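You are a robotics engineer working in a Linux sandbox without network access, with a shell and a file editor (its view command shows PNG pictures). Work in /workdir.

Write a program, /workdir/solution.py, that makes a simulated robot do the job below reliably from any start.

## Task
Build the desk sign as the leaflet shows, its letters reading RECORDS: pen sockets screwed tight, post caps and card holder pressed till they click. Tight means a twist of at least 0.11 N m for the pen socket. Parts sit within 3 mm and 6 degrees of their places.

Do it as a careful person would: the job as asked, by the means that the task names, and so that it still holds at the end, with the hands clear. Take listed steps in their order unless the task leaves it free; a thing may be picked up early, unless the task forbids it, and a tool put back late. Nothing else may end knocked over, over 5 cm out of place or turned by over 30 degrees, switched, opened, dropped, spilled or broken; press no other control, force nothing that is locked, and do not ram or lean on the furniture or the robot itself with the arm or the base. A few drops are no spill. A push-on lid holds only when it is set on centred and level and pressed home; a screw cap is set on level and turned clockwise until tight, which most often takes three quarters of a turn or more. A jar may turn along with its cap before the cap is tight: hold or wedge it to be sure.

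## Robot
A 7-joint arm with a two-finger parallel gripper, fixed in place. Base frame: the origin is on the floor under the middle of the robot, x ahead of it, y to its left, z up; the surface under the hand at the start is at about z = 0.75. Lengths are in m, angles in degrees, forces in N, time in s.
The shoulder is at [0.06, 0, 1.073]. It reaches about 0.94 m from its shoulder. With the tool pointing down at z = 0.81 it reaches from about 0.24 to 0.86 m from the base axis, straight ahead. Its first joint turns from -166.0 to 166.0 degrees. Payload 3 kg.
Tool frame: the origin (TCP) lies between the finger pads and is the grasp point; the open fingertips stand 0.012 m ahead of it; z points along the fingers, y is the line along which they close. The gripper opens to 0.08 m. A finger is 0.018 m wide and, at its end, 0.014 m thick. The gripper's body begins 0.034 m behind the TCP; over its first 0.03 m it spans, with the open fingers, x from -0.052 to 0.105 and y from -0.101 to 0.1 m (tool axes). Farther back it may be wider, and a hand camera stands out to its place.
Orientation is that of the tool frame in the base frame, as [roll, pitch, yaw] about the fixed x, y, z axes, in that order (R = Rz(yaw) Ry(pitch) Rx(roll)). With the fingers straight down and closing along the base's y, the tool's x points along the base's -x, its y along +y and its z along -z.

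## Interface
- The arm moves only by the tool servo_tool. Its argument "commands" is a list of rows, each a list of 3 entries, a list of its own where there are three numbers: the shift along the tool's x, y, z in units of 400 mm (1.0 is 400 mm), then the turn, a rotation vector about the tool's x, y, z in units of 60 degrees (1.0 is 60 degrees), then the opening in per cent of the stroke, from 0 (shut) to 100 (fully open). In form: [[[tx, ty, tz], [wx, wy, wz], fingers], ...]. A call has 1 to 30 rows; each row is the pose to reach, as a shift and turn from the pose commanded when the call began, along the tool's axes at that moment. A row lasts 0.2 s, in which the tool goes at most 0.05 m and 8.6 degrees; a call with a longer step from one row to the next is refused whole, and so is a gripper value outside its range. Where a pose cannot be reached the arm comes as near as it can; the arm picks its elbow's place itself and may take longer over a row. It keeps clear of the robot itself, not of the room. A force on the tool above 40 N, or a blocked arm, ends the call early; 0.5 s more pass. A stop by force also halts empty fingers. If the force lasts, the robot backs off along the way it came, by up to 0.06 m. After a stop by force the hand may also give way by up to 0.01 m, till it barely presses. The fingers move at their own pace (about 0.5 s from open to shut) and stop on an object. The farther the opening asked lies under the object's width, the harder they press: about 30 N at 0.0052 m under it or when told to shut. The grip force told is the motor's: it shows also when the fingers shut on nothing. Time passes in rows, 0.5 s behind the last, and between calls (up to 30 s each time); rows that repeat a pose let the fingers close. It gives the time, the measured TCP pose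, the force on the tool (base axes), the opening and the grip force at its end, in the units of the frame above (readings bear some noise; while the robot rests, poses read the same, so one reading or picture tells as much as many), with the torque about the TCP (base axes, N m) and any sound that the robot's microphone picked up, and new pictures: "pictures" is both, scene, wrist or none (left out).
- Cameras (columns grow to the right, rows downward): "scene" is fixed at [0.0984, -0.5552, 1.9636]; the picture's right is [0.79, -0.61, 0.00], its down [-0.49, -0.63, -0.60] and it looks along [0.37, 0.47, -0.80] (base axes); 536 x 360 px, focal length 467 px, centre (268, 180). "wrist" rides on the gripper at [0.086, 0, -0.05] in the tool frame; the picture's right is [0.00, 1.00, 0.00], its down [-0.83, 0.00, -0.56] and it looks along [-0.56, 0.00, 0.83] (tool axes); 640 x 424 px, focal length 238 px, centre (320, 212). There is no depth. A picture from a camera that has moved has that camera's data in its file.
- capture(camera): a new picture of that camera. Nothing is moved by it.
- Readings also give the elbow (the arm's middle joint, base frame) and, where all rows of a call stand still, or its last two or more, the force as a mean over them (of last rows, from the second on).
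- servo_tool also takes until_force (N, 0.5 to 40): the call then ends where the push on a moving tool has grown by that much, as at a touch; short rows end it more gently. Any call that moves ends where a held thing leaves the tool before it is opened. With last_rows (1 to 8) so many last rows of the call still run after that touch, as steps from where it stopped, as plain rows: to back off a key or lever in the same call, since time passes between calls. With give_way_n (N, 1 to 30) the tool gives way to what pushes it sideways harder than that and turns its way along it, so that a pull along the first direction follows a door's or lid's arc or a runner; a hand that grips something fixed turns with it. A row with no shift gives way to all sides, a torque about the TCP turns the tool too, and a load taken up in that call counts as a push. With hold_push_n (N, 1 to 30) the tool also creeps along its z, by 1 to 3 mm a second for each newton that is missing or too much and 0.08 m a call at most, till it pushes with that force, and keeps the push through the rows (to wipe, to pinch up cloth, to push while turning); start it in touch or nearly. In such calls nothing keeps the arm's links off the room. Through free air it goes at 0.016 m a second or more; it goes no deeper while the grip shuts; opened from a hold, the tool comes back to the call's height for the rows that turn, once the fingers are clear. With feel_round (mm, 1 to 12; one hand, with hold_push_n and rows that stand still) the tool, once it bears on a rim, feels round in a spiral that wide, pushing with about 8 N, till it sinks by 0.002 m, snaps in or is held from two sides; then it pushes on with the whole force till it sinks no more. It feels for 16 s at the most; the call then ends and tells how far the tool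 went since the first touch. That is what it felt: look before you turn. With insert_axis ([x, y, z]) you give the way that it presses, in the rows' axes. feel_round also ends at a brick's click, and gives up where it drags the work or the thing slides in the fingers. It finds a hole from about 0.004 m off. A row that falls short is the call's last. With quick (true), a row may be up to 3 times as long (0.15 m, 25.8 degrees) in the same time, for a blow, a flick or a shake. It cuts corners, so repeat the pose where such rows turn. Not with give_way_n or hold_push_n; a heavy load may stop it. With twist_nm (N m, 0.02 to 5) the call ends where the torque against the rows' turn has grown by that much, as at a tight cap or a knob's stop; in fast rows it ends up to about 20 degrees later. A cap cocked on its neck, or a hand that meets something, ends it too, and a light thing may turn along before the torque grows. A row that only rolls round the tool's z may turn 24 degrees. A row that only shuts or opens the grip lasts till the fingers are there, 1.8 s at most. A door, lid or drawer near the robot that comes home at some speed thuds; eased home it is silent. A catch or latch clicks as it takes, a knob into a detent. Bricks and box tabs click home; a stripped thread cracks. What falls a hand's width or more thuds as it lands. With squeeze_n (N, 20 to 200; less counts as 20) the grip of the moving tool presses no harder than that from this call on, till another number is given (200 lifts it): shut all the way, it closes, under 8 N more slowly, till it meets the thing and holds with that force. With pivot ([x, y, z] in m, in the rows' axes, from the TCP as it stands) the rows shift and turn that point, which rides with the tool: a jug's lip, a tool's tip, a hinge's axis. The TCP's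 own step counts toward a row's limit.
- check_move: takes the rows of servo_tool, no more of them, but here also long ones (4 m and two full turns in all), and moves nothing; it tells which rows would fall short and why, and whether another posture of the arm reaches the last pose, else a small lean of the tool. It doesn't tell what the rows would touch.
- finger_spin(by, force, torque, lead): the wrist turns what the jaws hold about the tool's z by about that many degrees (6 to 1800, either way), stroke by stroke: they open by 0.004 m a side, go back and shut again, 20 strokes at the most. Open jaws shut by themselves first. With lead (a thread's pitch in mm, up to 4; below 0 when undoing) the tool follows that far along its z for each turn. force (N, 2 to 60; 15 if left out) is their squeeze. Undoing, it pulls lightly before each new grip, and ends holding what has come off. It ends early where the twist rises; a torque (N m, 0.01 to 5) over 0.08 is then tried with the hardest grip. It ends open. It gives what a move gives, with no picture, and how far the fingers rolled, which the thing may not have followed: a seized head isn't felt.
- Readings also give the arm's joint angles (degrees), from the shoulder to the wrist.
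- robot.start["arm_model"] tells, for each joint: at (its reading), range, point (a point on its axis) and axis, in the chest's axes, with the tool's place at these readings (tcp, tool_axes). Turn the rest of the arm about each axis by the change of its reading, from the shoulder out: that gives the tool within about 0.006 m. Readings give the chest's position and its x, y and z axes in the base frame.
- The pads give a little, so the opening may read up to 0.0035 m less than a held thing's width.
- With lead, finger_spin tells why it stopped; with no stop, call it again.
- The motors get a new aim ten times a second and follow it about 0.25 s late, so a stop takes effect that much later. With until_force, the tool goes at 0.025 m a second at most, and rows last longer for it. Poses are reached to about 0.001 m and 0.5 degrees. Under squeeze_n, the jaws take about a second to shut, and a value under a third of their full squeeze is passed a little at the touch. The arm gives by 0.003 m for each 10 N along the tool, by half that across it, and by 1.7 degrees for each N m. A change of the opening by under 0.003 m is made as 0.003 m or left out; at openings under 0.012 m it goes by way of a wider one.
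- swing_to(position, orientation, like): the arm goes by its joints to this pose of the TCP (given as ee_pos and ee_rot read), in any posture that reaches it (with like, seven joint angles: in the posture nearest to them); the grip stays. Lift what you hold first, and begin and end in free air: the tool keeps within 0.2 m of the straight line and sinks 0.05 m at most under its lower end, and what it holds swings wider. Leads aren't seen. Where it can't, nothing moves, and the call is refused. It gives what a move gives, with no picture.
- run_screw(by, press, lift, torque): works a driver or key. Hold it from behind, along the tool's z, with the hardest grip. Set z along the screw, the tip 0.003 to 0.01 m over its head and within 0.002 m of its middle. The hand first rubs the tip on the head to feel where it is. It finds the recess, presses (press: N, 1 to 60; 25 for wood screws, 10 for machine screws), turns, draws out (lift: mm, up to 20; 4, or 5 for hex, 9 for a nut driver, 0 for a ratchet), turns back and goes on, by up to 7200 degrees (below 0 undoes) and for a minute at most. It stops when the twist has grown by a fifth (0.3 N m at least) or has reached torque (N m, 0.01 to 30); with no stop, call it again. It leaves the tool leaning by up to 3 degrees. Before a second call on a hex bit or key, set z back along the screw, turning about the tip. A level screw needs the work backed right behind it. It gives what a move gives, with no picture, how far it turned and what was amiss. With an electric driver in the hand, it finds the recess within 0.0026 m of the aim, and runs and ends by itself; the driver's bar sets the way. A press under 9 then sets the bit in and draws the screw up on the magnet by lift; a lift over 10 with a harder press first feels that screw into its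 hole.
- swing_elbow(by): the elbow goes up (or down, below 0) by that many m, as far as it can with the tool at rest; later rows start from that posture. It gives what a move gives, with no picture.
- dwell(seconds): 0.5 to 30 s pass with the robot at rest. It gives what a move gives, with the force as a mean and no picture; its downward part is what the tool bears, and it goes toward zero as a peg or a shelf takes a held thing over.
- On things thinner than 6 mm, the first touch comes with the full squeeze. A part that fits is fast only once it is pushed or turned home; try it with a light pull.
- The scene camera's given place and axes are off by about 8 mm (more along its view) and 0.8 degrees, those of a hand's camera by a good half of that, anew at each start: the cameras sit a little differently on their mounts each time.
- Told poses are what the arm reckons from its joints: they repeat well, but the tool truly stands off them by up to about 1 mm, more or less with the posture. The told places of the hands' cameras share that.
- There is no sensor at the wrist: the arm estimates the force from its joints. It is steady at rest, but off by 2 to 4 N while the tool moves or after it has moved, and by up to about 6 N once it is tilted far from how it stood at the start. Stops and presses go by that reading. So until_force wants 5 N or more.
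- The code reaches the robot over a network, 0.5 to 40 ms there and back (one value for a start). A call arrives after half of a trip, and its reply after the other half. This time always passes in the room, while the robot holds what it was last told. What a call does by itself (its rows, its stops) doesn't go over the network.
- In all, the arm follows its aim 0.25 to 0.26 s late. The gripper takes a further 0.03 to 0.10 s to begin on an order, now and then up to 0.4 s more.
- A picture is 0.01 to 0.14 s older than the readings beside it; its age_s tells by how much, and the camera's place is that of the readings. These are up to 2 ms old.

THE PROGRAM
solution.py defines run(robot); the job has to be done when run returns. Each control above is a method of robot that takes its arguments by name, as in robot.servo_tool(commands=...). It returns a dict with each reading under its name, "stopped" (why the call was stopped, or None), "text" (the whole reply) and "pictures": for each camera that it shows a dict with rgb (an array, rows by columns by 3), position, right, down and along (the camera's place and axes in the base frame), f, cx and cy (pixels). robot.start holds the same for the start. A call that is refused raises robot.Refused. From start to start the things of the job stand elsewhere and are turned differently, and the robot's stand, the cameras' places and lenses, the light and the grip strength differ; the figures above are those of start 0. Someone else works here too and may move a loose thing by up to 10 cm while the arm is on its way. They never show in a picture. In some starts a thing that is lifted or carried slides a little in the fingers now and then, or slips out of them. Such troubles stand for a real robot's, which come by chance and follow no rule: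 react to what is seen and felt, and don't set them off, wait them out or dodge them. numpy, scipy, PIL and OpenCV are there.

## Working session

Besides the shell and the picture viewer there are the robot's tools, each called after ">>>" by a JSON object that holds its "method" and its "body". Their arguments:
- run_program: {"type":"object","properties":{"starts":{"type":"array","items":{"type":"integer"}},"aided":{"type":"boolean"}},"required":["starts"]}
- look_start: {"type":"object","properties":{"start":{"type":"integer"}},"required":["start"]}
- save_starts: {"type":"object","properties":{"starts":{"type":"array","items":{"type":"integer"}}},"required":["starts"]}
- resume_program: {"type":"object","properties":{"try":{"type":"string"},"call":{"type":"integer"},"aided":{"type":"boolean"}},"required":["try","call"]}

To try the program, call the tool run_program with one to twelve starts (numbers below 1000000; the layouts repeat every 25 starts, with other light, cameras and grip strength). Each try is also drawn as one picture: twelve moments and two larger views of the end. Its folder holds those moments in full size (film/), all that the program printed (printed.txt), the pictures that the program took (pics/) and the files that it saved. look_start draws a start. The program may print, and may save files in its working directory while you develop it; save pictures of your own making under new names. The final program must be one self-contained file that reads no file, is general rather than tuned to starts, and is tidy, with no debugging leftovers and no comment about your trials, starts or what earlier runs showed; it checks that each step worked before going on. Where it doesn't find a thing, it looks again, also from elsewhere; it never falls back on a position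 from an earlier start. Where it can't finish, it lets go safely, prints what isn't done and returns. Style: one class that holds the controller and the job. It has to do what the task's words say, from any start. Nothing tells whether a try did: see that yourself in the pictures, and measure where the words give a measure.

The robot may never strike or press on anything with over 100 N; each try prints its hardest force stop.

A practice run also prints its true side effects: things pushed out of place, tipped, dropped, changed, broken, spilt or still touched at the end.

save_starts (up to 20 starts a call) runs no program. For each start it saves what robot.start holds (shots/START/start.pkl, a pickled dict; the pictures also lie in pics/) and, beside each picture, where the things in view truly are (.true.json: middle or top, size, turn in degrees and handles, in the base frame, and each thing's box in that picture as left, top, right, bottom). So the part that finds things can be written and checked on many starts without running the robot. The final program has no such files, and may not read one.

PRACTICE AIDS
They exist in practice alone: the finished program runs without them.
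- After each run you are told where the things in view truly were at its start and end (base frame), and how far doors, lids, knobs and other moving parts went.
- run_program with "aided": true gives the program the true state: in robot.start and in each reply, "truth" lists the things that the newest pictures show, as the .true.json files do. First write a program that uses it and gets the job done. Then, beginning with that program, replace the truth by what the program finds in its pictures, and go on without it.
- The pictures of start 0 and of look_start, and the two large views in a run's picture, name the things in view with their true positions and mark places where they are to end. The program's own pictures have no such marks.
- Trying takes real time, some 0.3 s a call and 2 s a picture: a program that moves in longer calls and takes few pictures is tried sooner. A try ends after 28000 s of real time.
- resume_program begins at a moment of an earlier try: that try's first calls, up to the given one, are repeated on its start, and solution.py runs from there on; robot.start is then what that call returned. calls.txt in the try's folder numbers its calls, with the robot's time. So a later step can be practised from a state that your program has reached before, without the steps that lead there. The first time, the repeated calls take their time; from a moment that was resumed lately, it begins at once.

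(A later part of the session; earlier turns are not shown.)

View /workdir/v/a.png

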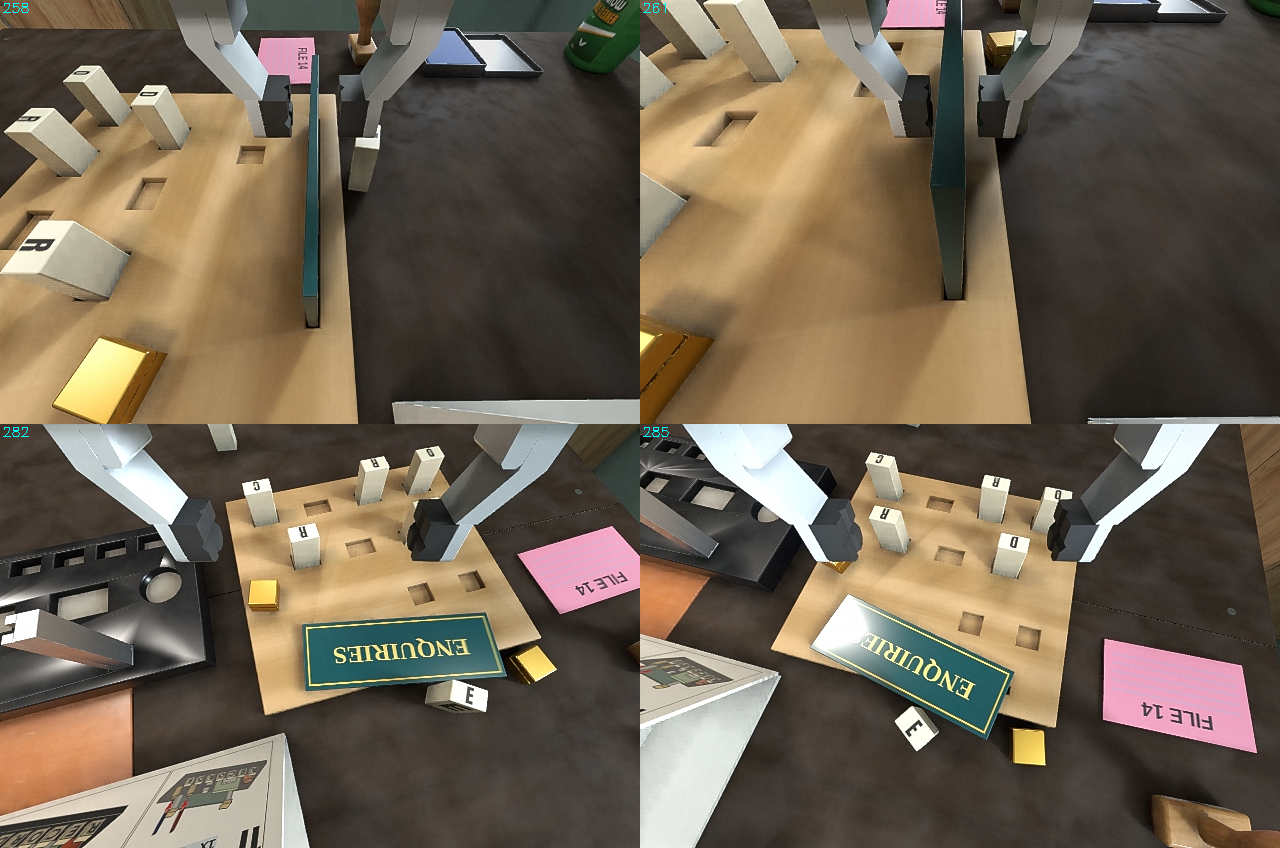

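```bash
cd /workdir; ls; wc -l src/*.py; ls runs | tail -15
```

```text
dev
pics
runs
shots
solution.py
src
start0
v
    94 src/a_geom.py
   151 src/b_shapes.py
   124 src/c_parts.py
   215 src/d_vision.py
   130 src/e_arm.py
   182 src/f_find.py
   122 src/g_read.py
   194 src/g_take.py
   237 src/h_motion.py
   235 src/i_look.py
   658 src/j_job.py
  2342 total
033_start97
033_start98
033_start99
034_start107
034_start108
034_start109
034_start111
034_start113
034_start114
034_start115
034_start116
034_start117
034_start118
034_start125
034_start150
```

View /workdir/v/fin34.png

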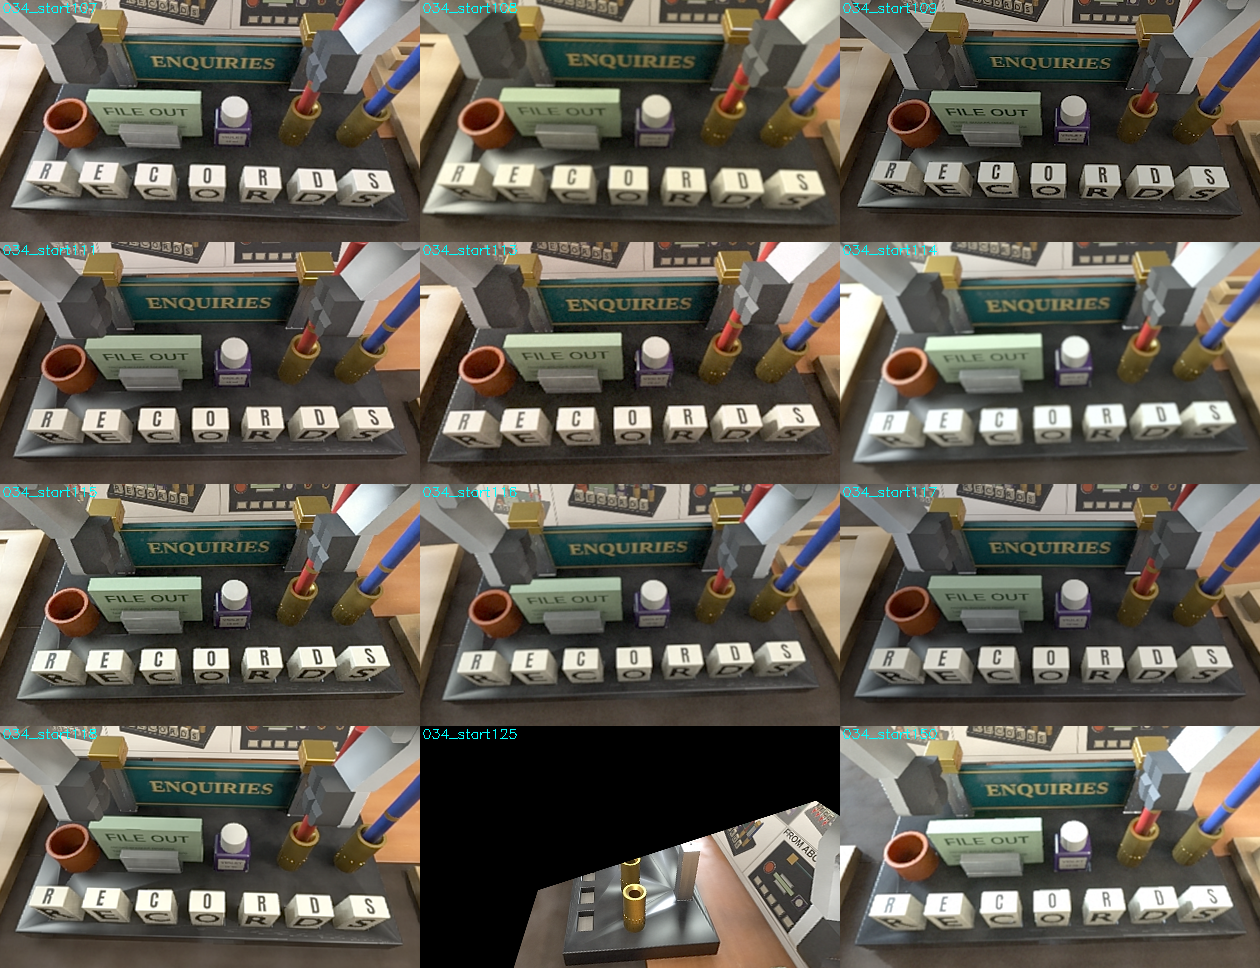

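```bash
cd /workdir; cat src/a_geom.py src/b_shapes.py src/c_parts.py
```

```text
"""Builds the desk sign with one arm and the camera on its hand.

Every part is found by fitting its outline to wrist pictures, taken by a grip that is
checked against a model of the desk, stood up first if it lies, and set into the plinth.
Lengths are in m and angles in degrees; poses are 4 x 4 matrices in the base frame.
"""
import itertools
from collections import Counter

import cv2
import numpy as np
from scipy.optimize import linear_sum_assignment
from scipy.spatial.transform import Rotation

MM = 0.001
UP = np.array([0.0, 0.0, 1.0])


class Record:
    """Named values that belong together."""

    def __init__(self, **values):
        vars(self).update(values)


# ---------------------------------------------------------------- poses

def pose(p=(0, 0, 0), R=None):
    T = np.eye(4)
    T[:3, 3] = p
    if R is not None:
        T[:3, :3] = R
    return T


def turn(axis, angle):
    """The pose that turns by angle about 'x', 'y' or 'z'."""
    i, j = {'x': (1, 2), 'y': (2, 0), 'z': (0, 1)}[axis]
    T = np.eye(4)
    T[i, i] = T[j, j] = np.cos(np.radians(angle))
    T[j, i] = np.sin(np.radians(angle))
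    T[i, j] = -T[j, i]
    return T


def at(x=0.0, y=0.0, z=0.0, yaw=0.0):
    """A level pose, its place given in mm."""
    return pose(np.array([x, y, z]) * MM) @ turn('z', yaw)


def inverse(T):
    return pose(-T[:3, :3].T @ T[:3, 3], T[:3, :3].T)


def place(T, points):
    return np.asarray(points) @ T[:3, :3].T + T[:3, 3]


def shifted(T, by):
    """A pose, or a stack of poses, moved by a vector."""
    return T + (pose(by) - np.eye(4))


def nudged(T, twist, centre):
    """T after a shift twist[:3] and a turn twist[3:] (radians) about centre."""
    R = Rotation.from_rotvec(twist[3:]).as_matrix()
    return pose(centre + twist[:3] - R @ centre, R) @ T


def turn_between(A, B):
    """The rotation vector (base axes, degrees) that takes the axes of A to those of B."""
    return Rotation.from_matrix(B[:3, :3] @ A[:3, :3].T).as_rotvec(degrees=True)


def heading(v):
    return np.degrees(np.arctan2(v[1], v[0]))


def wrap(angle):
    return (angle + 180.0) % 360.0 - 180.0


def norm(v):
    return np.linalg.norm(v, axis=-1)


def unit(v):
    return v / np.maximum(norm(v), 1e-12)[..., None]


def hand(p, yaw, tilt=0.0):
    """Fingers down with the camera looking along yaw; tilt swings the fingers that way."""
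    return pose(p) @ turn('z', yaw) @ turn('y', 180.0 - tilt)


# ---------------------------------------------------------------- shapes
# A shape is a set of edge points (for pictures) and of boxes (for hiding and for clearance).
# An edge row holds: point, direction, the two faces' normals, the least and the most of those
# faces that look at the camera while the edge shows, and the side on which it is brighter.

SHARP, OUTLINE, HOLLOW = (1, 2), (1, 1), (2, 2)


def edge_rows(a, b, first, second, rule, bright=(0, 0, 0), step=2.0):
    a, b = np.array(a, float), np.array(b, float)
    length = norm(b - a)
    step = step if length < 4.5 else min(step, length / 10)
    count = max(1, int((length - 1.0) / step))
    share = 0.5 + (np.arange(count) - (count - 1) / 2) * step / length
    rest = np.r_[(b - a) / length, first, second, rule, bright]
    return np.c_[(a + share[:, None] * (b - a)) * MM, np.tile(rest, (count, 1))]


def sides(outline):
    """For an anticlockwise outline: each side's ends, its normal and that of the side before."""
    outline = np.array(outline, float)
    run = unit(np.roll(outline, -1, 0) - outline)
    out = np.c_[run[:, 1], -run[:, 0], np.zeros(len(run))]
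    return zip(outline, np.roll(outline, -1, 0), out, np.roll(out, 1, 0))


def rectangle(w, d, x=0.0, y=0.0):
    return [(x + i * w / 2, y + j * d / 2) for i, j in ((-1, -1), (1, -1), (1, 1), (-1, 1))]


def circle(d, x=0.0, y=0.0):
    a = np.arange(32) * np.pi / 16
    return np.c_[x + d / 2 * np.cos(a), y + d / 2 * np.sin(a)]


def prism(outline, low, high, step=2.0):
    upright = OUTLINE if len(outline) > 16 else SHARP
    return np.vstack([rows for a, b, out, before in sides(outline) for rows in (
        edge_rows([*a, high], [*b, high], out, UP, SHARP, step=step),
        edge_rows([*a, low], [*b, low], out, -UP, SHARP, step=step),
        edge_rows([*a, low], [*a, high], out, before, upright, step=step))])


def barrel(lower, upper, low, high, step=4.0):
    """The outline of a round stretch that goes from the lower diameter to the upper."""
    return np.vstack([edge_rows([*a * lower, low], [*a * upper, high], out, before, OUTLINE, step=step)
                      for a, _, out, before in sides(circle(1))])


def mouth(outline, z, facing=UP):
    """The rim of a hole."""
    return np.vstack([edge_rows([*a, z], [*b, z], facing, facing, HOLLOW)
                      for a, b, _, _ in sides(outline)])


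def recess(outline, floor, rim):
    """The border of a recess's pale floor, as it shows from steeply enough above."""
    rows = []
    for a, b, out, _ in sides(outline):
        slope = (rim - floor) / np.ptp(np.array(outline) @ out[:2])
        rows += [edge_rows([*a, floor], [*b, floor], -out, UP + slope * out, HOLLOW, -out, 2.5),
                 edge_rows([*a, rim], [*b, rim], -out, UP - slope * out, OUTLINE, -out, 2.5)]
    return np.vstack(rows)


def moved_edges(T, rows):
    rows = rows.copy()
    rows[:, :3] = place(T, rows[:, :3])
    for k in (3, 6, 9, 14):
        rows[:, k:k + 3] = rows[:, k:k + 3] @ T[:3, :3].T
    return rows


def box(x, y, z, frame=np.eye(4)):
    """A box between the given bounds (mm): its pose, with the half sizes in the last row."""
    bounds = np.array([x, y, z], float) * MM
    B = frame @ pose(bounds.mean(1))
    B[3, :3] = np.ptp(bounds, axis=1) / 2
    return B[None]


def block(w, d, low, high, frame=np.eye(4)):
    return box((-w / 2, w / 2), (-d / 2, d / 2), (low, high), frame)


def drum(d, low, high, frame=np.eye(4)):
    return np.vstack([block(0.94 * d, 0.46 * d, low, high, frame @ turn('z', a))
                      for a in (0, 45, 90, 135)])


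def moved_boxes(T, boxes):
    """The boxes as they stand for a pose T, or for each of a stack of poses."""
    out = T[..., None, :, :3] @ boxes[..., :3, :]
    out[..., :3, 3] += T[..., None, :3, 3]
    out[..., 3, :] = boxes[..., 3, :]
    return out


def corners(boxes):
    signs = np.array(list(itertools.product((-1, 1), repeat=3)))
    offsets = np.einsum('bij,bkj->bki', boxes[:, :3, :3], signs * boxes[:, None, 3, :3])
    return (boxes[:, None, :3, 3] + offsets).reshape(-1, 3)


def hidden(eye, points, boxes, grow=0.0):
    """Which points some box hides from the eye."""
    if not len(boxes) or not len(points):
        return np.zeros(len(points), bool)
    middle = points.mean(0)
    sight = middle - eye
    rel = boxes[:, :3, 3] - eye
    off = rel - np.clip(rel @ sight / (sight @ sight), 0, 1)[:, None] * sight
    boxes = boxes[norm(off) < norm(boxes[:, 3, :3]) + norm(points - middle).max() + abs(grow)]
    R, half = boxes[:, :3, :3], boxes[:, None, 3, :3] + grow
    start = np.einsum('bi,bij->bj', eye - boxes[:, :3, 3], R)[:, None]
    run = (points - eye) @ R + 1e-12
    a, b = (-half - start) / run, (half - start) / run
    enter, leave = np.minimum(a, b).max(-1), np.maximum(a, b).min(-1)
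    return ((enter < leave) & (enter < 1) & (leave > 0)).any(0)


def box_gaps(A, B):
    """How far apart two equally long lists of boxes are at least, pair by pair."""
    a, b = A[:, :3, :3].swapaxes(1, 2), B[:, :3, :3].swapaxes(1, 2)
    across = np.cross(a[:, :, None], b[:, None]).reshape(-1, 9, 3)
    across = np.where(norm(across)[..., None] > 1e-3, unit(across), a[:, :1])
    axes = np.concatenate([a, b, across], 1)
    apart = np.abs(axes @ (B[:, :3, 3] - A[:, :3, 3])[..., None])
    for S in (A, B):
        apart = apart - np.abs(axes @ S[:, :3, :3]) @ S[:, 3, :3, None]
    return apart[..., 0].max(1)


def point_gaps(points, boxes):
    """The distance from each point to each box."""
    local = np.tensordot(points, boxes[:, :3, :3], (-1, 1))
    local = local - np.einsum('bi,bij->bj', boxes[:, :3, 3], boxes[:, :3, :3])
    return norm(np.maximum(np.abs(local) - boxes[:, 3, :3], 0))


def clearance(movers, boxes, enough):
    """For each set of moving boxes, its least gap to the fixed boxes, up to enough."""
    gaps = np.full(len(movers), float(enough))
    rough = point_gaps(movers[..., :3, 3], boxes) - norm(movers[..., 3, :3])[..., None]
    which, own, other = np.nonzero(rough < enough)
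    for k in range(0, len(which), 20000):
        some = slice(k, k + 20000)
        np.minimum.at(gaps, which[some], box_gaps(movers[which[some], own[some]], boxes[other[some]]))
    return gaps


# ---------------------------------------------------------------- the things
# Sizes are in mm. A thing's frame has its origin under its middle, z up and y to its back.

DESK = 0.75
NO_BOXES = np.zeros((0, 4, 4))
SAME = np.eye(4)[None]


def make_shape(edges, boxes, hides_itself=False, round=False, pivot=None, **more):
    boxes = np.vstack(boxes)
    ends = corners(boxes)
    centre = (ends.min(0) + ends.max(0)) / 2
    return Record(edges=np.vstack(edges), boxes=boxes, hides_itself=hides_itself, round=round, centre=centre,
                  pivot=centre if pivot is None else pivot, size=np.ptp(ends, axis=0), **more)


PLINTH_TOP, TRAY_TOP = 24, 14
SLOTS = [(40 * k, -60) for k in range(-3, 4)]
STUDS = [(76, -6), (130, -6)]
POST_HOLES = [(-89.5, 58), (89.5, 58)]
POT_SEAT, HOLDER_SEAT, INKPOT_SEAT = (-126, -6), (-51, -6), (20, -6)

PLINTH = make_shape(
    [recess(rectangle(27, 17, *slot), 14, 22) for slot in SLOTS]
    + [recess(rectangle(19.4, 19.4, *hole), 8, 22) for hole in POST_HOLES]
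    + [recess(outline, 16, 22) for outline in (
        circle(37, *POT_SEAT), rectangle(51, 31.2, *HOLDER_SEAT), rectangle(32, 25.1, *INKPOT_SEAT))]
    + [moved_edges(at(*stud), prism(circle(6.2), PLINTH_TOP, 32.3)[::2]) for stud in STUDS],
    [block(320, 160, 0, PLINTH_TOP)] + [block(6, 6, 0, 33, at(*stud)) for stud in STUDS])

LETTER_TRAY = make_shape([prism(rectangle(260, 240), 0, TRAY_TOP, 4)], [block(260, 240, 0, TRAY_TOP)])
FITTINGS_TRAY = make_shape(
    [LETTER_TRAY.edges, prism(rectangle(109, 29, -65, 85), TRAY_TOP, 32, 4),
     prism(rectangle(109, 29, 70, 85), TRAY_TOP, 50, 4)],
    [LETTER_TRAY.boxes, block(110, 30, 0, 32, at(-65, 85)), block(110, 30, 0, 50, at(70, 85))], True)

SLOPE = turn('x', 52.5)
LEAFLET = make_shape(
    [moved_edges(SLOPE, edge_rows([*a, 4], [*b, 4], UP, UP, HOLLOW, -out, 4))
     for a, b, out, _ in sides(rectangle(425, 320, 0, 162))],
    [box((-214, 214), (0, 335), (-200, 5), SLOPE)], core=box((-170, 170), (0, 335), (-200, 5), SLOPE))

# Seen from the plinth: the desk, and the room that the hand leaves to what else stands on it.
SURROUNDINGS = np.vstack([
    box((-1500, 1500), (-500, 900), (-100, 0)), box((0, 400), (0, 470), (0, 100), at(494, -55, 0, -5)),
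    box((-900, -520), (150, 420), (0, 90)), box((-900, 900), (360, 900), (0, 330))])


def spins(step):
    return np.array([turn('z', angle) for angle in range(0, 360, step)])


def with_flip(poses, height):
    """The poses, and the same with the part end over end."""
    return np.vstack([poses, poses @ at(z=height) @ turn('x', 180)])


def jaw_faces(width, breadth, low, high, heights, frame=np.eye(4), cost=0.0):
    """Two faces to grip, width apart along the frame's y; the heights are where on them."""
    return Record(width=width * MM, breadth=breadth, low=low, high=high, heights=heights, frame=frame, cost=cost)


def make_part(name, count, colour, edges, boxes, twins, faces, ways=SAME, hides_itself=False, **more):
    """Twins are the turns that leave a part the same; ways are those that only keep its outline."""
    more = {'fill': 0.75, 'probes': (7,), 'squeeze': 200, 'bother': 6, 'wobble': 0.01, 'labels': ' ',
            'prints': [], 'tells': [], **more}
    return make_shape(edges, boxes, hides_itself, len(twins) > 4, name=name, count=count, colour=colour,
                      twins=twins, ways=ways, faces=faces, cache={}, **more)


ACROSS = turn('z', 90)
HOLDER_SECTION = [(-15, 0), (15, 0), (15, 34), (7, 34), (7, 12), (-7, 12), (-7, 34), (-15, 34)]

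SOCKET = make_part(
    'pen socket', 2, 'brass', [prism(circle(22), 0, 48)], [drum(22, 0, 48)], spins(15),
    [jaw_faces(22, 8, 0, 48, (8, 16, 24, 32, 40)),
     jaw_faces(48, 16, -8, 8, (0,), at(z=24) @ turn('x', 90), 1.5)], with_flip(SAME, 48))
POST = make_part(
    'post', 2, 'steel', [prism(rectangle(18, 18), 0, 88, 3)], [block(18, 18, 0, 88)], SAME,
    [jaw_faces(18, 18, 0, 88, (10, 27, 44, 61, 78), frame, cost) for frame, cost in ((np.eye(4), 0), (ACROSS, 0.3))],
    with_flip(spins(90), 88), fill=0.2, probes=(10, 84))
PLATE = make_part(
    'name plate', 1, 'teal', [prism(rectangle(172, 5), 0, 60, 4)], [block(172, 5, 0, 60)], spins(180),
    [jaw_faces(5, 130, 0, 60, (10, 30, 48), at(-21))], with_flip(SAME, 60), fill=0.4, bother=np.inf)
CAP = make_part(
    'post cap', 2, 'brass', [prism(rectangle(25, 25), 0, 14)], [block(25, 25, 0, 14)], spins(90),
    [jaw_faces(25, 25, 0, 14, (7,))], with_flip(SAME, 14))
HOLDER = make_part(
    'card holder', 1, 'grey',
    [moved_edges(ACROSS @ turn('x', 90), prism(HOLDER_SECTION, -25, 25)),
     *(edge_rows([*a, 12], [*b, 12], out, out, HOLLOW) for a, b, out, _ in sides(rectangle(50, 30)))],
    [block(50, 30, 0, 12), box((-25, 25), (-15, -7), (0, 34)), box((-25, 25), (7, 15), (0, 34))], spins(180),
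    [jaw_faces(30, 50, 0, 34, (10, 17, 24)), jaw_faces(50, 8, 0, 34, (10, 17, 24), ACROSS @ at(11), 0.5)],
    hides_itself=True)
INKPOT = make_part(
    'inkpot', 1, 'violet', [prism(rectangle(29, 22.3), 0, 37), prism(circle(21), 37, 53.5)],
    [block(30, 23, 0, 38), drum(21, 38, 54)], spins(180),
    [jaw_faces(23, 28, 0, 37, (12, 20, 28)), jaw_faces(30, 21, 0, 37, (12, 20, 28), ACROSS, 0.3)],
    hides_itself=True, fill=0.3)
POT = make_part(
    'clip pot', 1, 'orange', [prism(circle(35.7), 0, 34)], [drum(36, 0, 34)], spins(15),
    [jaw_faces(36, 8, 0, 34, (10, 17, 24))], with_flip(SAME, 34))
PACK = make_part(
    'card pack', 1, 'mint', [prism(rectangle(88, 12), 0, 52, 3)], [block(88, 12, 0, 52)], spins(180),
    [jaw_faces(12, 88, 0, 52, (10, 26, 42)), jaw_faces(52, 12, -44, 44, (-32, 0, 32), at(z=26) @ turn('y', 90) @ ACROSS, 3.0)],
    with_flip(SAME, 52), squeeze=20, bother=20)
LETTER = make_part(
    'letter', 7, 'ivory', [prism(rectangle(25.8, 15.8), 0, 44)], [block(26, 16, 0, 44)], SAME,
    [jaw_faces(16, 26, 0, 44, (7, 14, 22, 30, 37)), jaw_faces(26, 16, 0, 44, (7, 14, 22, 30, 37), ACROSS, 0.3)],
    with_flip(spins(180), 44), probes=(7, 40))
PEN_EDGES = [barrel(2.5, 7.9, 1, 7.5, 0.25), barrel(10.8, 10.35, 14, 92), barrel(10.35, 7.9, 94, 131), mouth(circle(7.4), 131.5),
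             *(edge_rows([*a, z], [*b, z], out, out, HOLLOW) for a, b, out, _ in list(sides(circle(11)))[::2] for z in (60, 64.3))]
RED_PEN, BLUE_PEN = (make_part(
    f'{colour} pen', 1, colour, PEN_EDGES, [drum(10, 0, 132)], spins(15), [jaw_faces(10, 8, 0, 132, (66, 92, 112))],
    with_flip(SAME, 132), bother=np.inf, wobble=3, pivot=33 * MM * UP)
    for colour in ('red', 'blue'))
PARTS = [PLATE, PACK, RED_PEN, BLUE_PEN, POST, INKPOT, POT, SOCKET, CAP, HOLDER, LETTER]

# Where the trays have seats for parts: the tray, the part and its pose in the tray.
BERTHS = ([(0, LETTER, at(x, -85, 8)) for x in (-90, -30, 30, 90)] + [(0, LETTER, at(x, -20, 8)) for x in (-60, 0, 60)]
          + [(0, POST, at(x, 48, 8)) for x in (-95, -40)]
          + [(0, PLATE, at(0, 100, 8)), (1, PACK, at(-65, 85, 18))]
          + [(1, pen, at(x, 85, 18)) for x in (39, 99) for pen in (RED_PEN, BLUE_PEN)])
```

```bash
cd /workdir; cat src/g_read.py src/g_take.py
```

```text
# ---------------------------------------------------------------- reading the parts
# A part's outline leaves open which way round it is. Its print and its holes tell that.

WORD = 'RECORDS'
DOT = 0.5       # mm between the points at which a printed face is looked up


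def inks(drawing, cell):
    """The patches of ink that a drawing shows side by side, its cells so many mm wide."""
    patches = zip(*(line.split() for line in drawing.strip().splitlines()))
    patches = [np.float32([['.:+#'.index(c) for c in row] for row in patch]) for patch in patches]
    return [cv2.resize(patch, None, fx=cell / DOT, fy=cell / DOT) for patch in patches]


LETTER.labels = 'RECODS'
LETTER.prints = [(at(0, -7.9, 26) @ turn('x', 90), inks("""
    .#####+:...... ..:++++++#+... ......:+++:... .....:++:..... .++++++::..... .....::+:.....
    .#######+..... ..:########... ....:#######:. ...:######:... :########+.... ....+#####:...
    .###::###:.... ..:##++++++... ...+####+###+. ..+###++###:.. :###++#####... ...+######+...
    .##+...##+.... ..:##:........ ..+##+....:++. ..##+....##+.. :##.....+##+.. ...##+..:++...
    .##+...##+.... ..+##......... .:##+......... .+#+......##:. :##......+##.. ...##:........
    .##+..:##+.... ..+##:........ .+#+.......... .##:......+#+. :##.......##:. ...###:.......
    .###+####..... ..+###++++:... .##+.......... .##.......:#+. :##.......+#+. ...:###+......
    .#######:..... ..:#######+... .##:.......... :##.......:#+. :##.......+#+. ....+####:....
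    .###+###+..... ..+###++++:... .##:.......... .##.......:#+. :##.......+#+. .....:####....
    .##+..###:.... ..+##:........ .##+.......... .##:......+#+. :##.......##:. .......+##+...
    .##+..:###.... ..:##......... .+##.......... .+#+......##:. :##......:##.. ........+##...
    .##+...:##+... ..:##:........ ..###......:+. .:##:....+##.. :##.....:##+.. ..:#....+##...
    .##+....+##:.. ..+##+::::+... ..:###+:::+##. ..+###++###:.. :##+:++####... ..:##:::##+...
    .##+.....###.. ..+########:.. ...:########+. ...+######:... :########+.... ..:#######:...
    .++:.....:++:. ..:########... ....:++###+:.. ....:+#++:.... :######+:..... ...:+####:....
    .............. .............. .............. .............. .............. ..............
    """, 1.6)), (at(0, 0, 44), inks("""
    ..:::+:... ...:::::.. ....:::... ...:++:... ..:::::... ...::::...
    .:######:. ..+#####:. ..:####+.. ..+####+.. .+#####+.. ..+####+..
    .:######+. ..+#####:. ..######+. .:######:. .+######:. .:######:.
    .:##:.+##. ..+##+::.. .:##+:###. .+##.:##+. .+##..##+. .:##::##+.
    .:##..:##. ..+##..... .:##..+##. .+#+..+#+. .+#+..##+. .+##..:+:.
    .:##..+##. ..+##..... .:##..+##. .+#+..+#+. .+#+..+#+. .:##:.....
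    .:##+:##+. ..+##:.... .:##..:+:. .+#+..+#+. .+#+..+#+. ..###:....
    .:######:. ..+####+.. .:##...... .+#+..+#+. .+#+..+#+. ..:###:...
    .:######.. ..+#####.. .:##...... .+#+..+#+. .+#+..+#+. ...:###:..
    .:##+:##+. ..+##++:.. .:##...... .+#+..+#+. .+#+..+#+. ....:###..
    .:##..+#+. ..+##..... .:##..:#+. .+#+..+#+. .+#+..+#+. .....:##+.
    .:##..+#+. ..+#+..... .:##..+##. .+#+..+#+. .+#+..+#+. .:#+..##+.
    .:##..+#+. ..+#+..... .:##..+##. .+##..##+. .+#+..+#+. .+##..+#+.
    .:##..+#+. ..+##:.... .:##+:###. .+##::##+. .+##..##+. .:##::##+.
    .:##:.+##. ..+#####:. ..######+. .:######:. .+######:. .:######:.
    .:##:.+##. ..+#####:. ..:#####.. ..:####:.. .+#####+.. ..+####+..
    ..++..:+:. ...++++:.. ....:+:... ....::.... .:++++:... ....:::...
    """, 0.75))]
PACK.prints = [(side @ at(0, -6, 40) @ turn('x', 90), inks("""
    ....................................
    .+#++:#.#...+#++:...++++.+:.:#:+#++.
    .+:..:#.#...++.....++..+:+:.:#..#...
    .+#++:#.#...+###:..++..+++:.:#..#...
    .#+:::#.#...++.....++..#:++.:+..#...
    .#:..:#.###++##++...+##+.:#+#:..#...
    ..........:...::.....:.....:........
    """, 2.0)) for side in spins(180)]

GROOVED = np.array([1.0, 0.0, 0.0])
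for kind, marks in (
        (SOCKET, [mouth(circle(17), 48), mouth(circle(5), 0, -UP)]),
        (CAP, [mouth(rectangle(19, 19), 0, -UP)]), (POT, [mouth(circle(30.2), 34)]),
        (POST, [mouth(rectangle(6, 6, 6), 88), edge_rows([9, -9, 16], [9, 9, 16], GROOVED, GROOVED, HOLLOW),
                np.vstack([edge_rows([9, y, 16], [9, y, 88], GROOVED, GROOVED, HOLLOW) for y in (-3, 3)])])):
    kind.tells = [make_shape([rows], [kind.boxes]) for rows in marks]


def sharpened(image, blur):
    return cv2.GaussianBlur(image, (0, 0), blur) - cv2.GaussianBlur(image, (0, 0), 2.0 / DOT)


def print_evidence(view, frame, patches, blockers):
    """For each patch of ink, how much a face in the picture speaks for it or against it."""
    sight = view.T[:3, 3] - frame[:3, 3]
    pixel, facing = norm(sight) / view.f / MM, unit(sight) @ frame[:3, 2]
    rows, columns = np.array(patches[0].shape) + 4
    x, y = np.meshgrid(np.arange(columns) - columns / 2 + 0.5, rows / 2 - 0.5 - np.arange(rows))
    X = place(frame, np.dstack([x, y, 0 * x]) * DOT * MM)
    if facing < 0.2 or in_sight(view, X[2::5, 2::5].reshape(-1, 3), blockers).mean() < 0.9:
        return np.zeros(len(patches))
    seen = sample(view.rgb, project(view, X)).mean(2).astype(np.float32)
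    seen = sharpened(-seen / (np.percentile(seen, 80) + 1), 0.5)
    blur = min(0.5 * pixel / np.sqrt(facing), 1.5) / DOT
    agreed = [cv2.matchTemplate(seen, sharpened(np.pad(patch, 2), blur)[2:-2, 2:-2], cv2.TM_CCOEFF_NORMED).max()
              for patch in patches]
    agreed = np.maximum(agreed, 0) ** 2 * seen.var() / (seen.var() + 0.015 ** 2)
    return min(facing / pixel ** 2, 1) * (-np.log(1.02 - agreed) - 0.4)


def hole_evidence(view, tells, T, blockers):
    """How much the picture speaks for the rims of a part's holes, or against them."""
    edges = edges_in_view(tells, T, view, blockers)
    if len(edges.X) < 8:
        return 0.0
    sight = view.T[:3, 3] - edges.X.mean(0)
    pixel, facing = norm(sight) / view.f / MM, unit(sight) @ T[:3, :3] @ tells.edges[0, 6:9]
    offset, clear = seek_edges(view, edges, 2)
    return 2 * edges.share * min(facing / pixel, 1) ** 2 * (np.mean(clear / (1 + (offset / 1.5) ** 2)) - 0.4)


def read(thing, view, blockers):
    """Adds what a picture says for each way round that a thing may be, and for each of its labels."""
    kind, more = thing.kind, np.zeros((len(thing.kind.ways), len(thing.kind.labels)))
    for row, T in zip(more, thing.T @ kind.ways):
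        for frame, patches in kind.prints:
            row += print_evidence(view, T @ frame, patches, blockers)
        for tells in kind.tells:
            row += hole_evidence(view, tells, T, blockers)
    thing.evidence = thing.evidence + more


def turn_right_way(thing, label=' '):
    """Gives a thing the pose that its evidence favours; tells how sure that is and whether it changed."""
    ways, column = thing.kind.ways, thing.evidence[:, thing.kind.labels.index(label)]
    best, lead = column.argmax(), np.diff(np.sort(np.r_[-9, column]))[-1]
    alike = np.einsum('aij,btij->abt', (ways[best] @ ways)[:, :3, :3], (ways[:, None] @ thing.kind.twins)[..., :3, :3])
    thing.T, thing.evidence = thing.T @ ways[best], thing.evidence[alike.max(2).argmax(1)]
    return lead, best != 0

# ---------------------------------------------------------------- grips

PLAY = 6 * MM       # by how much the open fingers are at least wider than a part
REGRIP = 3.0        # what it costs to put a part down and take it anew
SLIDE = 5.0         # what it costs to slide a part or a tray to where there is more room
ASKEW = 6.0         # what a grip costs more that isn't square to the part
PAD = np.array([(x, 0, z) for x in (-7.2, -3.6, 0, 3.6, 7.2) for z in (-6, -2, 2, 6, 10)]) * MM


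def grips(kind):
    """The ways to hold a part: the tool's poses in its frame (by twin and grip), widths and costs."""
    if 'grips' not in kind.cache:
        found = []
        for face in kind.faces:
            halves = (inverse(face.frame) @ kind.twins @ face.frame)[:, 1, 1]
            flips = (0,) if halves.min() < -0.99 else (0, 180)
            for height, back, angle, flip in itertools.product(face.heights, (0, 4, 8, 12), range(0, 360, 15), flips):
                T = at(z=height) @ turn('y', angle) @ turn('z', flip) @ at(z=-back)
                x, _, z = place(T, PAD).T / MM
                touching = (np.abs(x) < face.breadth / 2) & (z > face.low) & (z < face.high)
                share, T = touching.mean() / min(face.breadth / 14, 1), face.frame @ T
                if share > 0.35:
                    lever = norm(T[:3, 3] - kind.centre) / 0.05
                    cost = face.cost + 3 * max(1 - share, 0) ** 2 + lever ** 2 + back / 100
                    found.append((T, face.width, cost, PAD[touching].mean(0)))
        T, width, cost, touch = map(np.array, zip(*found))
        free = clearance(moved_boxes(T, HAND_BODY), kind.boxes, 5 * MM) >= 5 * MM
        kind.cache['grips'] = Record(T=kind.twins[:, None] @ T[free], width=width[free], cost=cost[free], touch=touch[free])
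    return kind.cache['grips']


def tilt_of(tools):
    return np.degrees(np.arccos(np.clip(-tools[..., 2, 2], -1, 1)))


def slant_cost(tools, most_tilt=65, most_lean=0.05):
    """What it costs that the fingers don't point down and don't close level."""
    tilt, lean = tilt_of(tools), np.abs(tools[..., 2, 1])
    return np.where((tilt < most_tilt) & (lean < lean.min() + most_lean), (tilt / 45) ** 2 + 10 * lean ** 2, np.inf)


def way_out(tools):
    """The direction, as near to up as may be, in which the open fingers slide off a part."""
    return unit(UP - tools[..., 2:3, 1] * tools[..., :3, 1])


def tightness(tools, opening, world, wanted=4 * MM, least=0.5 * MM):
    """What each pose of the hand costs for want of room; where it would touch, there is no end to it."""
    cost, roomy = np.full(len(tools), np.inf), wanted + 11 * MM
    fingers = clearance(moved_boxes(tools, finger_boxes(opening)), world, wanted)
    free = np.flatnonzero(fingers > least)
    body = clearance(moved_boxes(tools[free], HAND_BODY), world, roomy)
    leaning = np.abs(tools[free, 2, 1]) > 0.05
    for back in (0.015, 0.03, 0.05):
        higher = tools[free[leaning]]
        higher[:, :3, 3] += back * way_out(higher)
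        body[leaning] = np.minimum(body[leaning], clearance(moved_boxes(higher, HAND_BODY), world, roomy))
    cost[free] = np.where(body > least + MM, 4 * (1 - fingers[free] / wanted) ** 2 + 4 * (1 - body / roomy) ** 2, np.inf)
    return cost


def steady_sides(kind):
    """The sides on which a part rests safely, with what each grip costs to take it from there and to put it there.

    To be put there it may also be let go at a lean, from which it drops flat.
    """
    if 'sides' not in kind.cache:
        kind.cache['sides'] = []
        for side in SIDES:
            size = np.ptp(corners(moved_boxes(side, kind.boxes)), axis=0)
            if min(size[:2]) > 0.13 * size[2]:
                leans = [('x', 0)] + [(axis, angle) for axis, foot in zip('yx', size) for angle in (15, -15, 30, -30)
                                      if abs(angle) < 0.55 * heading([size[2], foot])]
                poses = np.array([set_down(kind, turn(*lean) @ side, np.zeros(3)) for lean in leans])
                risks = np.array([abs(angle) / 8 for _, angle in leans])
                tools = poses[:, None, None] @ grips(kind).T
                cost = slant_cost(tools) + risks[:, None, None]
                cost[np.isfinite(cost)] += tightness(tools[np.isfinite(cost)], WIDE / 2, SURROUNDINGS[:1])
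                kind.cache['sides'].append(Record(T=poses[0], poses=poses, risks=risks, take=cost[0], put=cost.min((0, 1))))
    return kind.cache['sides']


def ways_home(kind, seating, direct):
    """For each grip, what it costs from there to the seat and the rest on the way, if one is needed.

    A rest is a side to lay the part on, with the next grip and the cost from there. All are given, too.
    """
    options = grips(kind)
    to_go, then = seating + options.cost, np.full(len(seating), None)
    for last in (False, False, False, True):
        again = [side.take + to_go for side in steady_sides(kind)]
        stops = [Record(side=side, grip=options.T.reshape(-1, 4, 4)[cost.argmin()], cost=REGRIP + cost.min())
                 for side, cost in zip(steady_sides(kind), again)]
        if last and not direct:
            to_go = np.full(len(seating), np.inf)
        for stop in stops:
            total = options.cost + stop.side.put + stop.cost
            then[total < to_go] = stop
            to_go = np.minimum(to_go, total)
    return to_go, then, stops


def lay_down(thing, side):
    """The best way to let the held thing go on a side: its cost, its pose then, and its pose at rest."""
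    poses = side.poses[:, None] @ thing.kind.twins
    tools = (poses @ inverse(thing.in_hand)).reshape(-1, 4, 4)
    cost = (tilt_of(tools) / 45) ** 2 + 30 * tools[:, 2, 1] ** 2 + np.repeat(side.risks, poses.shape[1])
    cost += np.minimum(tightness(tools, WIDE / 2, SURROUNDINGS[:1], least=-2 * MM), 50)
    lean, twin = np.unravel_index(cost.argmin(), poses.shape[:2])
    return cost.min(), poses[lean, twin], poses[0, twin]


def rough_grips(thing, count=25000):
    """Grips that are askew to a loose thing, which turns into them or is caught by its corners.

    Gives the hand's poses, the openings and the costs.
    """
    options, chance = grips(thing.kind), np.random.default_rng(0)
    tools = thing.T @ options.T
    cost = slant_cost(tools, 65, 0.4) + options.cost
    odds = np.exp(-cost.ravel() / 3)
    twin, grip = np.unravel_index(chance.choice(odds.size, count, p=odds / odds.sum()), cost.shape)
    tools = tools[twin, grip]
    pivot = tools[:, :3, 3] + np.einsum('nij,nj->ni', tools[:, :3, :3], options.touch[grip])
    lever = norm((pivot - middle(thing))[:, :2])
    skew, tilt, lean, sink = chance.uniform(-1, 1, (4, count, 1))
    skew = np.radians(skew * (50 - 0.5 * lever[:, None] / MM))
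    R = (Rotation.from_rotvec(skew * UP) * Rotation.from_rotvec(0.13 * tilt * tools[:, :3, 1] + 0.1 * lean * tools[:, :3, 0]))
    tools[:, :3, 3] = pivot + R.apply(tools[:, :3, 3] - pivot + 2 * MM * sink * tools[:, :3, 2])
    tools[:, :3, :3] = R.as_matrix() @ tools[:, :3, :3]
    skew, foot = np.abs(skew[:, 0]), (22 + 25 * np.sin(np.radians(tilt_of(tools)))) * MM
    whole = 2 * np.abs(np.einsum('nkj,nj->nk', corners(boxes_of(thing)) - tools[:, None, :3, 3], tools[:, :3, 1])).max(1)
    opening = np.minimum(whole, (options.width[grip] + foot * np.sin(skew)) / np.cos(skew)) + PLAY
    some = opening < WIDE
    return tools[some], opening[some], (cost[twin, grip] + (skew / 0.5) ** 2 * (1 + lever / (8 * MM)))[some]


def bearing_on(points, tilts):
    """Poses of the hand in which the lowest edge of the fingertips lies on one of the points."""
    tools = np.array([hand((0, 0, 0), yaw, tilt) @ at(-9 * np.sign(tilt), 0, -FINGERTIP / MM)
                      for yaw in range(0, 360, 15) for tilt in tilts])
    return np.vstack([shifted(tools, point) for point in points])


def sliding_holds(thing):
    """Poses of the hand to slide a part by: each lot with its costs, its directions and whether it rakes.

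    The fingertips bear on the part's top or, across the axis of one that would roll, rake it from behind.
    """
    boxes, axis = boxes_of(thing), thing.T[:3, 2]
    height = np.ptp(corners(boxes)[:, 2])
    lies, tilts = abs(axis[2]) < 0.5, range(-55, 56, 5) if height < 40 * MM else [0]
    spine = middle(thing) + np.outer(np.arange(-16, 17, 8) * MM if lies else [0], axis * [1, 1, 0])
    poses = bearing_on(spine + height / 2 * UP, tilts)
    if not (thing.kind.round and lies):
        ways = (thing.T @ SIDES[np.abs(thing.T[2, :3] @ SIDES[:, :3, 2].T).argmax()] @ spins(30))[:, :3, 0]
        yield poses, (tilt_of(poses) / 20) ** 4, unit(ways * [1, 1, 0]), False      # slanting fingertips skid on a flat top
        return
    yield poses, 3 * (poses[:, :3, 1] @ axis) ** 8, unit(np.outer([1, -1], axis * [1, 1, 0])), False
    for way in unit(np.cross([axis, -axis], UP)):
        poses = bearing_on(np.vstack([spine + high * height * UP - back * MM * way
                                      for high in (0, 0.22) for back in np.arange(-1, 17, 3) + height / 2 / MM]), tilts)
        poses = poses[np.abs(poses[:, :3, 1] @ axis) > 0.8]
        gaps = clearance(moved_boxes(poses, finger_boxes(0)), boxes, 4 * MM)
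        poses = poses[(gaps > 1.5 * MM) & (gaps < 4 * MM)]
        yield poses, 8 * (poses[:, :3, 1] @ way) ** 2, [way], True


def squared_up(thing):
    """A thing's pose; if it is round and lies, rolled so that two of its faces to grip stand upright."""
    if not thing.kind.round or abs(thing.T[2, 2]) > 0.97:
        return thing.T
    return thing.T @ turn('z', wrap(24 * heading(thing.T[2, :2])) / 24)


# ---------------------------------------------------------------- the leaflet's steps

def make_seat(kind, T, depth, how='insert', hosts=(), label=' ', most_tilt=32):
    """A part's pose on the plinth, how deep it goes in (mm), and the seats of the parts that take it."""
    return Record(kind=kind, T=T, depth=depth * MM, how=how, hosts=hosts, label=label, most_tilt=most_tilt)


SOCKET_SEATS = [make_seat(SOCKET, at(*stud, PLINTH_TOP), 9, 'screw', most_tilt=1) for stud in STUDS]
POST_SEATS = [make_seat(POST, at(*hole, 8, yaw), 16) for hole, yaw in zip(POST_HOLES, (0, 180))]
CARD_SEAT = make_seat(HOLDER, at(*HOLDER_SEAT, 16), 8, 'press')
SEATS = [
    *SOCKET_SEATS, *POST_SEATS, make_seat(PLATE, at(0, 58, 24), 72, hosts=POST_SEATS),
    *(make_seat(CAP, at(*hole, 88), 8, 'press', [post]) for hole, post in zip(POST_HOLES, POST_SEATS)),
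    CARD_SEAT, make_seat(INKPOT, at(*INKPOT_SEAT, 16), 8), make_seat(POT, at(*POT_SEAT, 16), 8),
    make_seat(PACK, at(*HOLDER_SEAT, 28), 22, hosts=[CARD_SEAT]),
    *(make_seat(LETTER, at(*slot, 14), 10, label=letter) for slot, letter in zip(SLOTS, WORD)),
    *(make_seat(pen, at(*stud, 38), 34, hosts=[socket], most_tilt=95)
      for pen, stud, socket in zip((RED_PEN, BLUE_PEN), STUDS, SOCKET_SEATS))]
```

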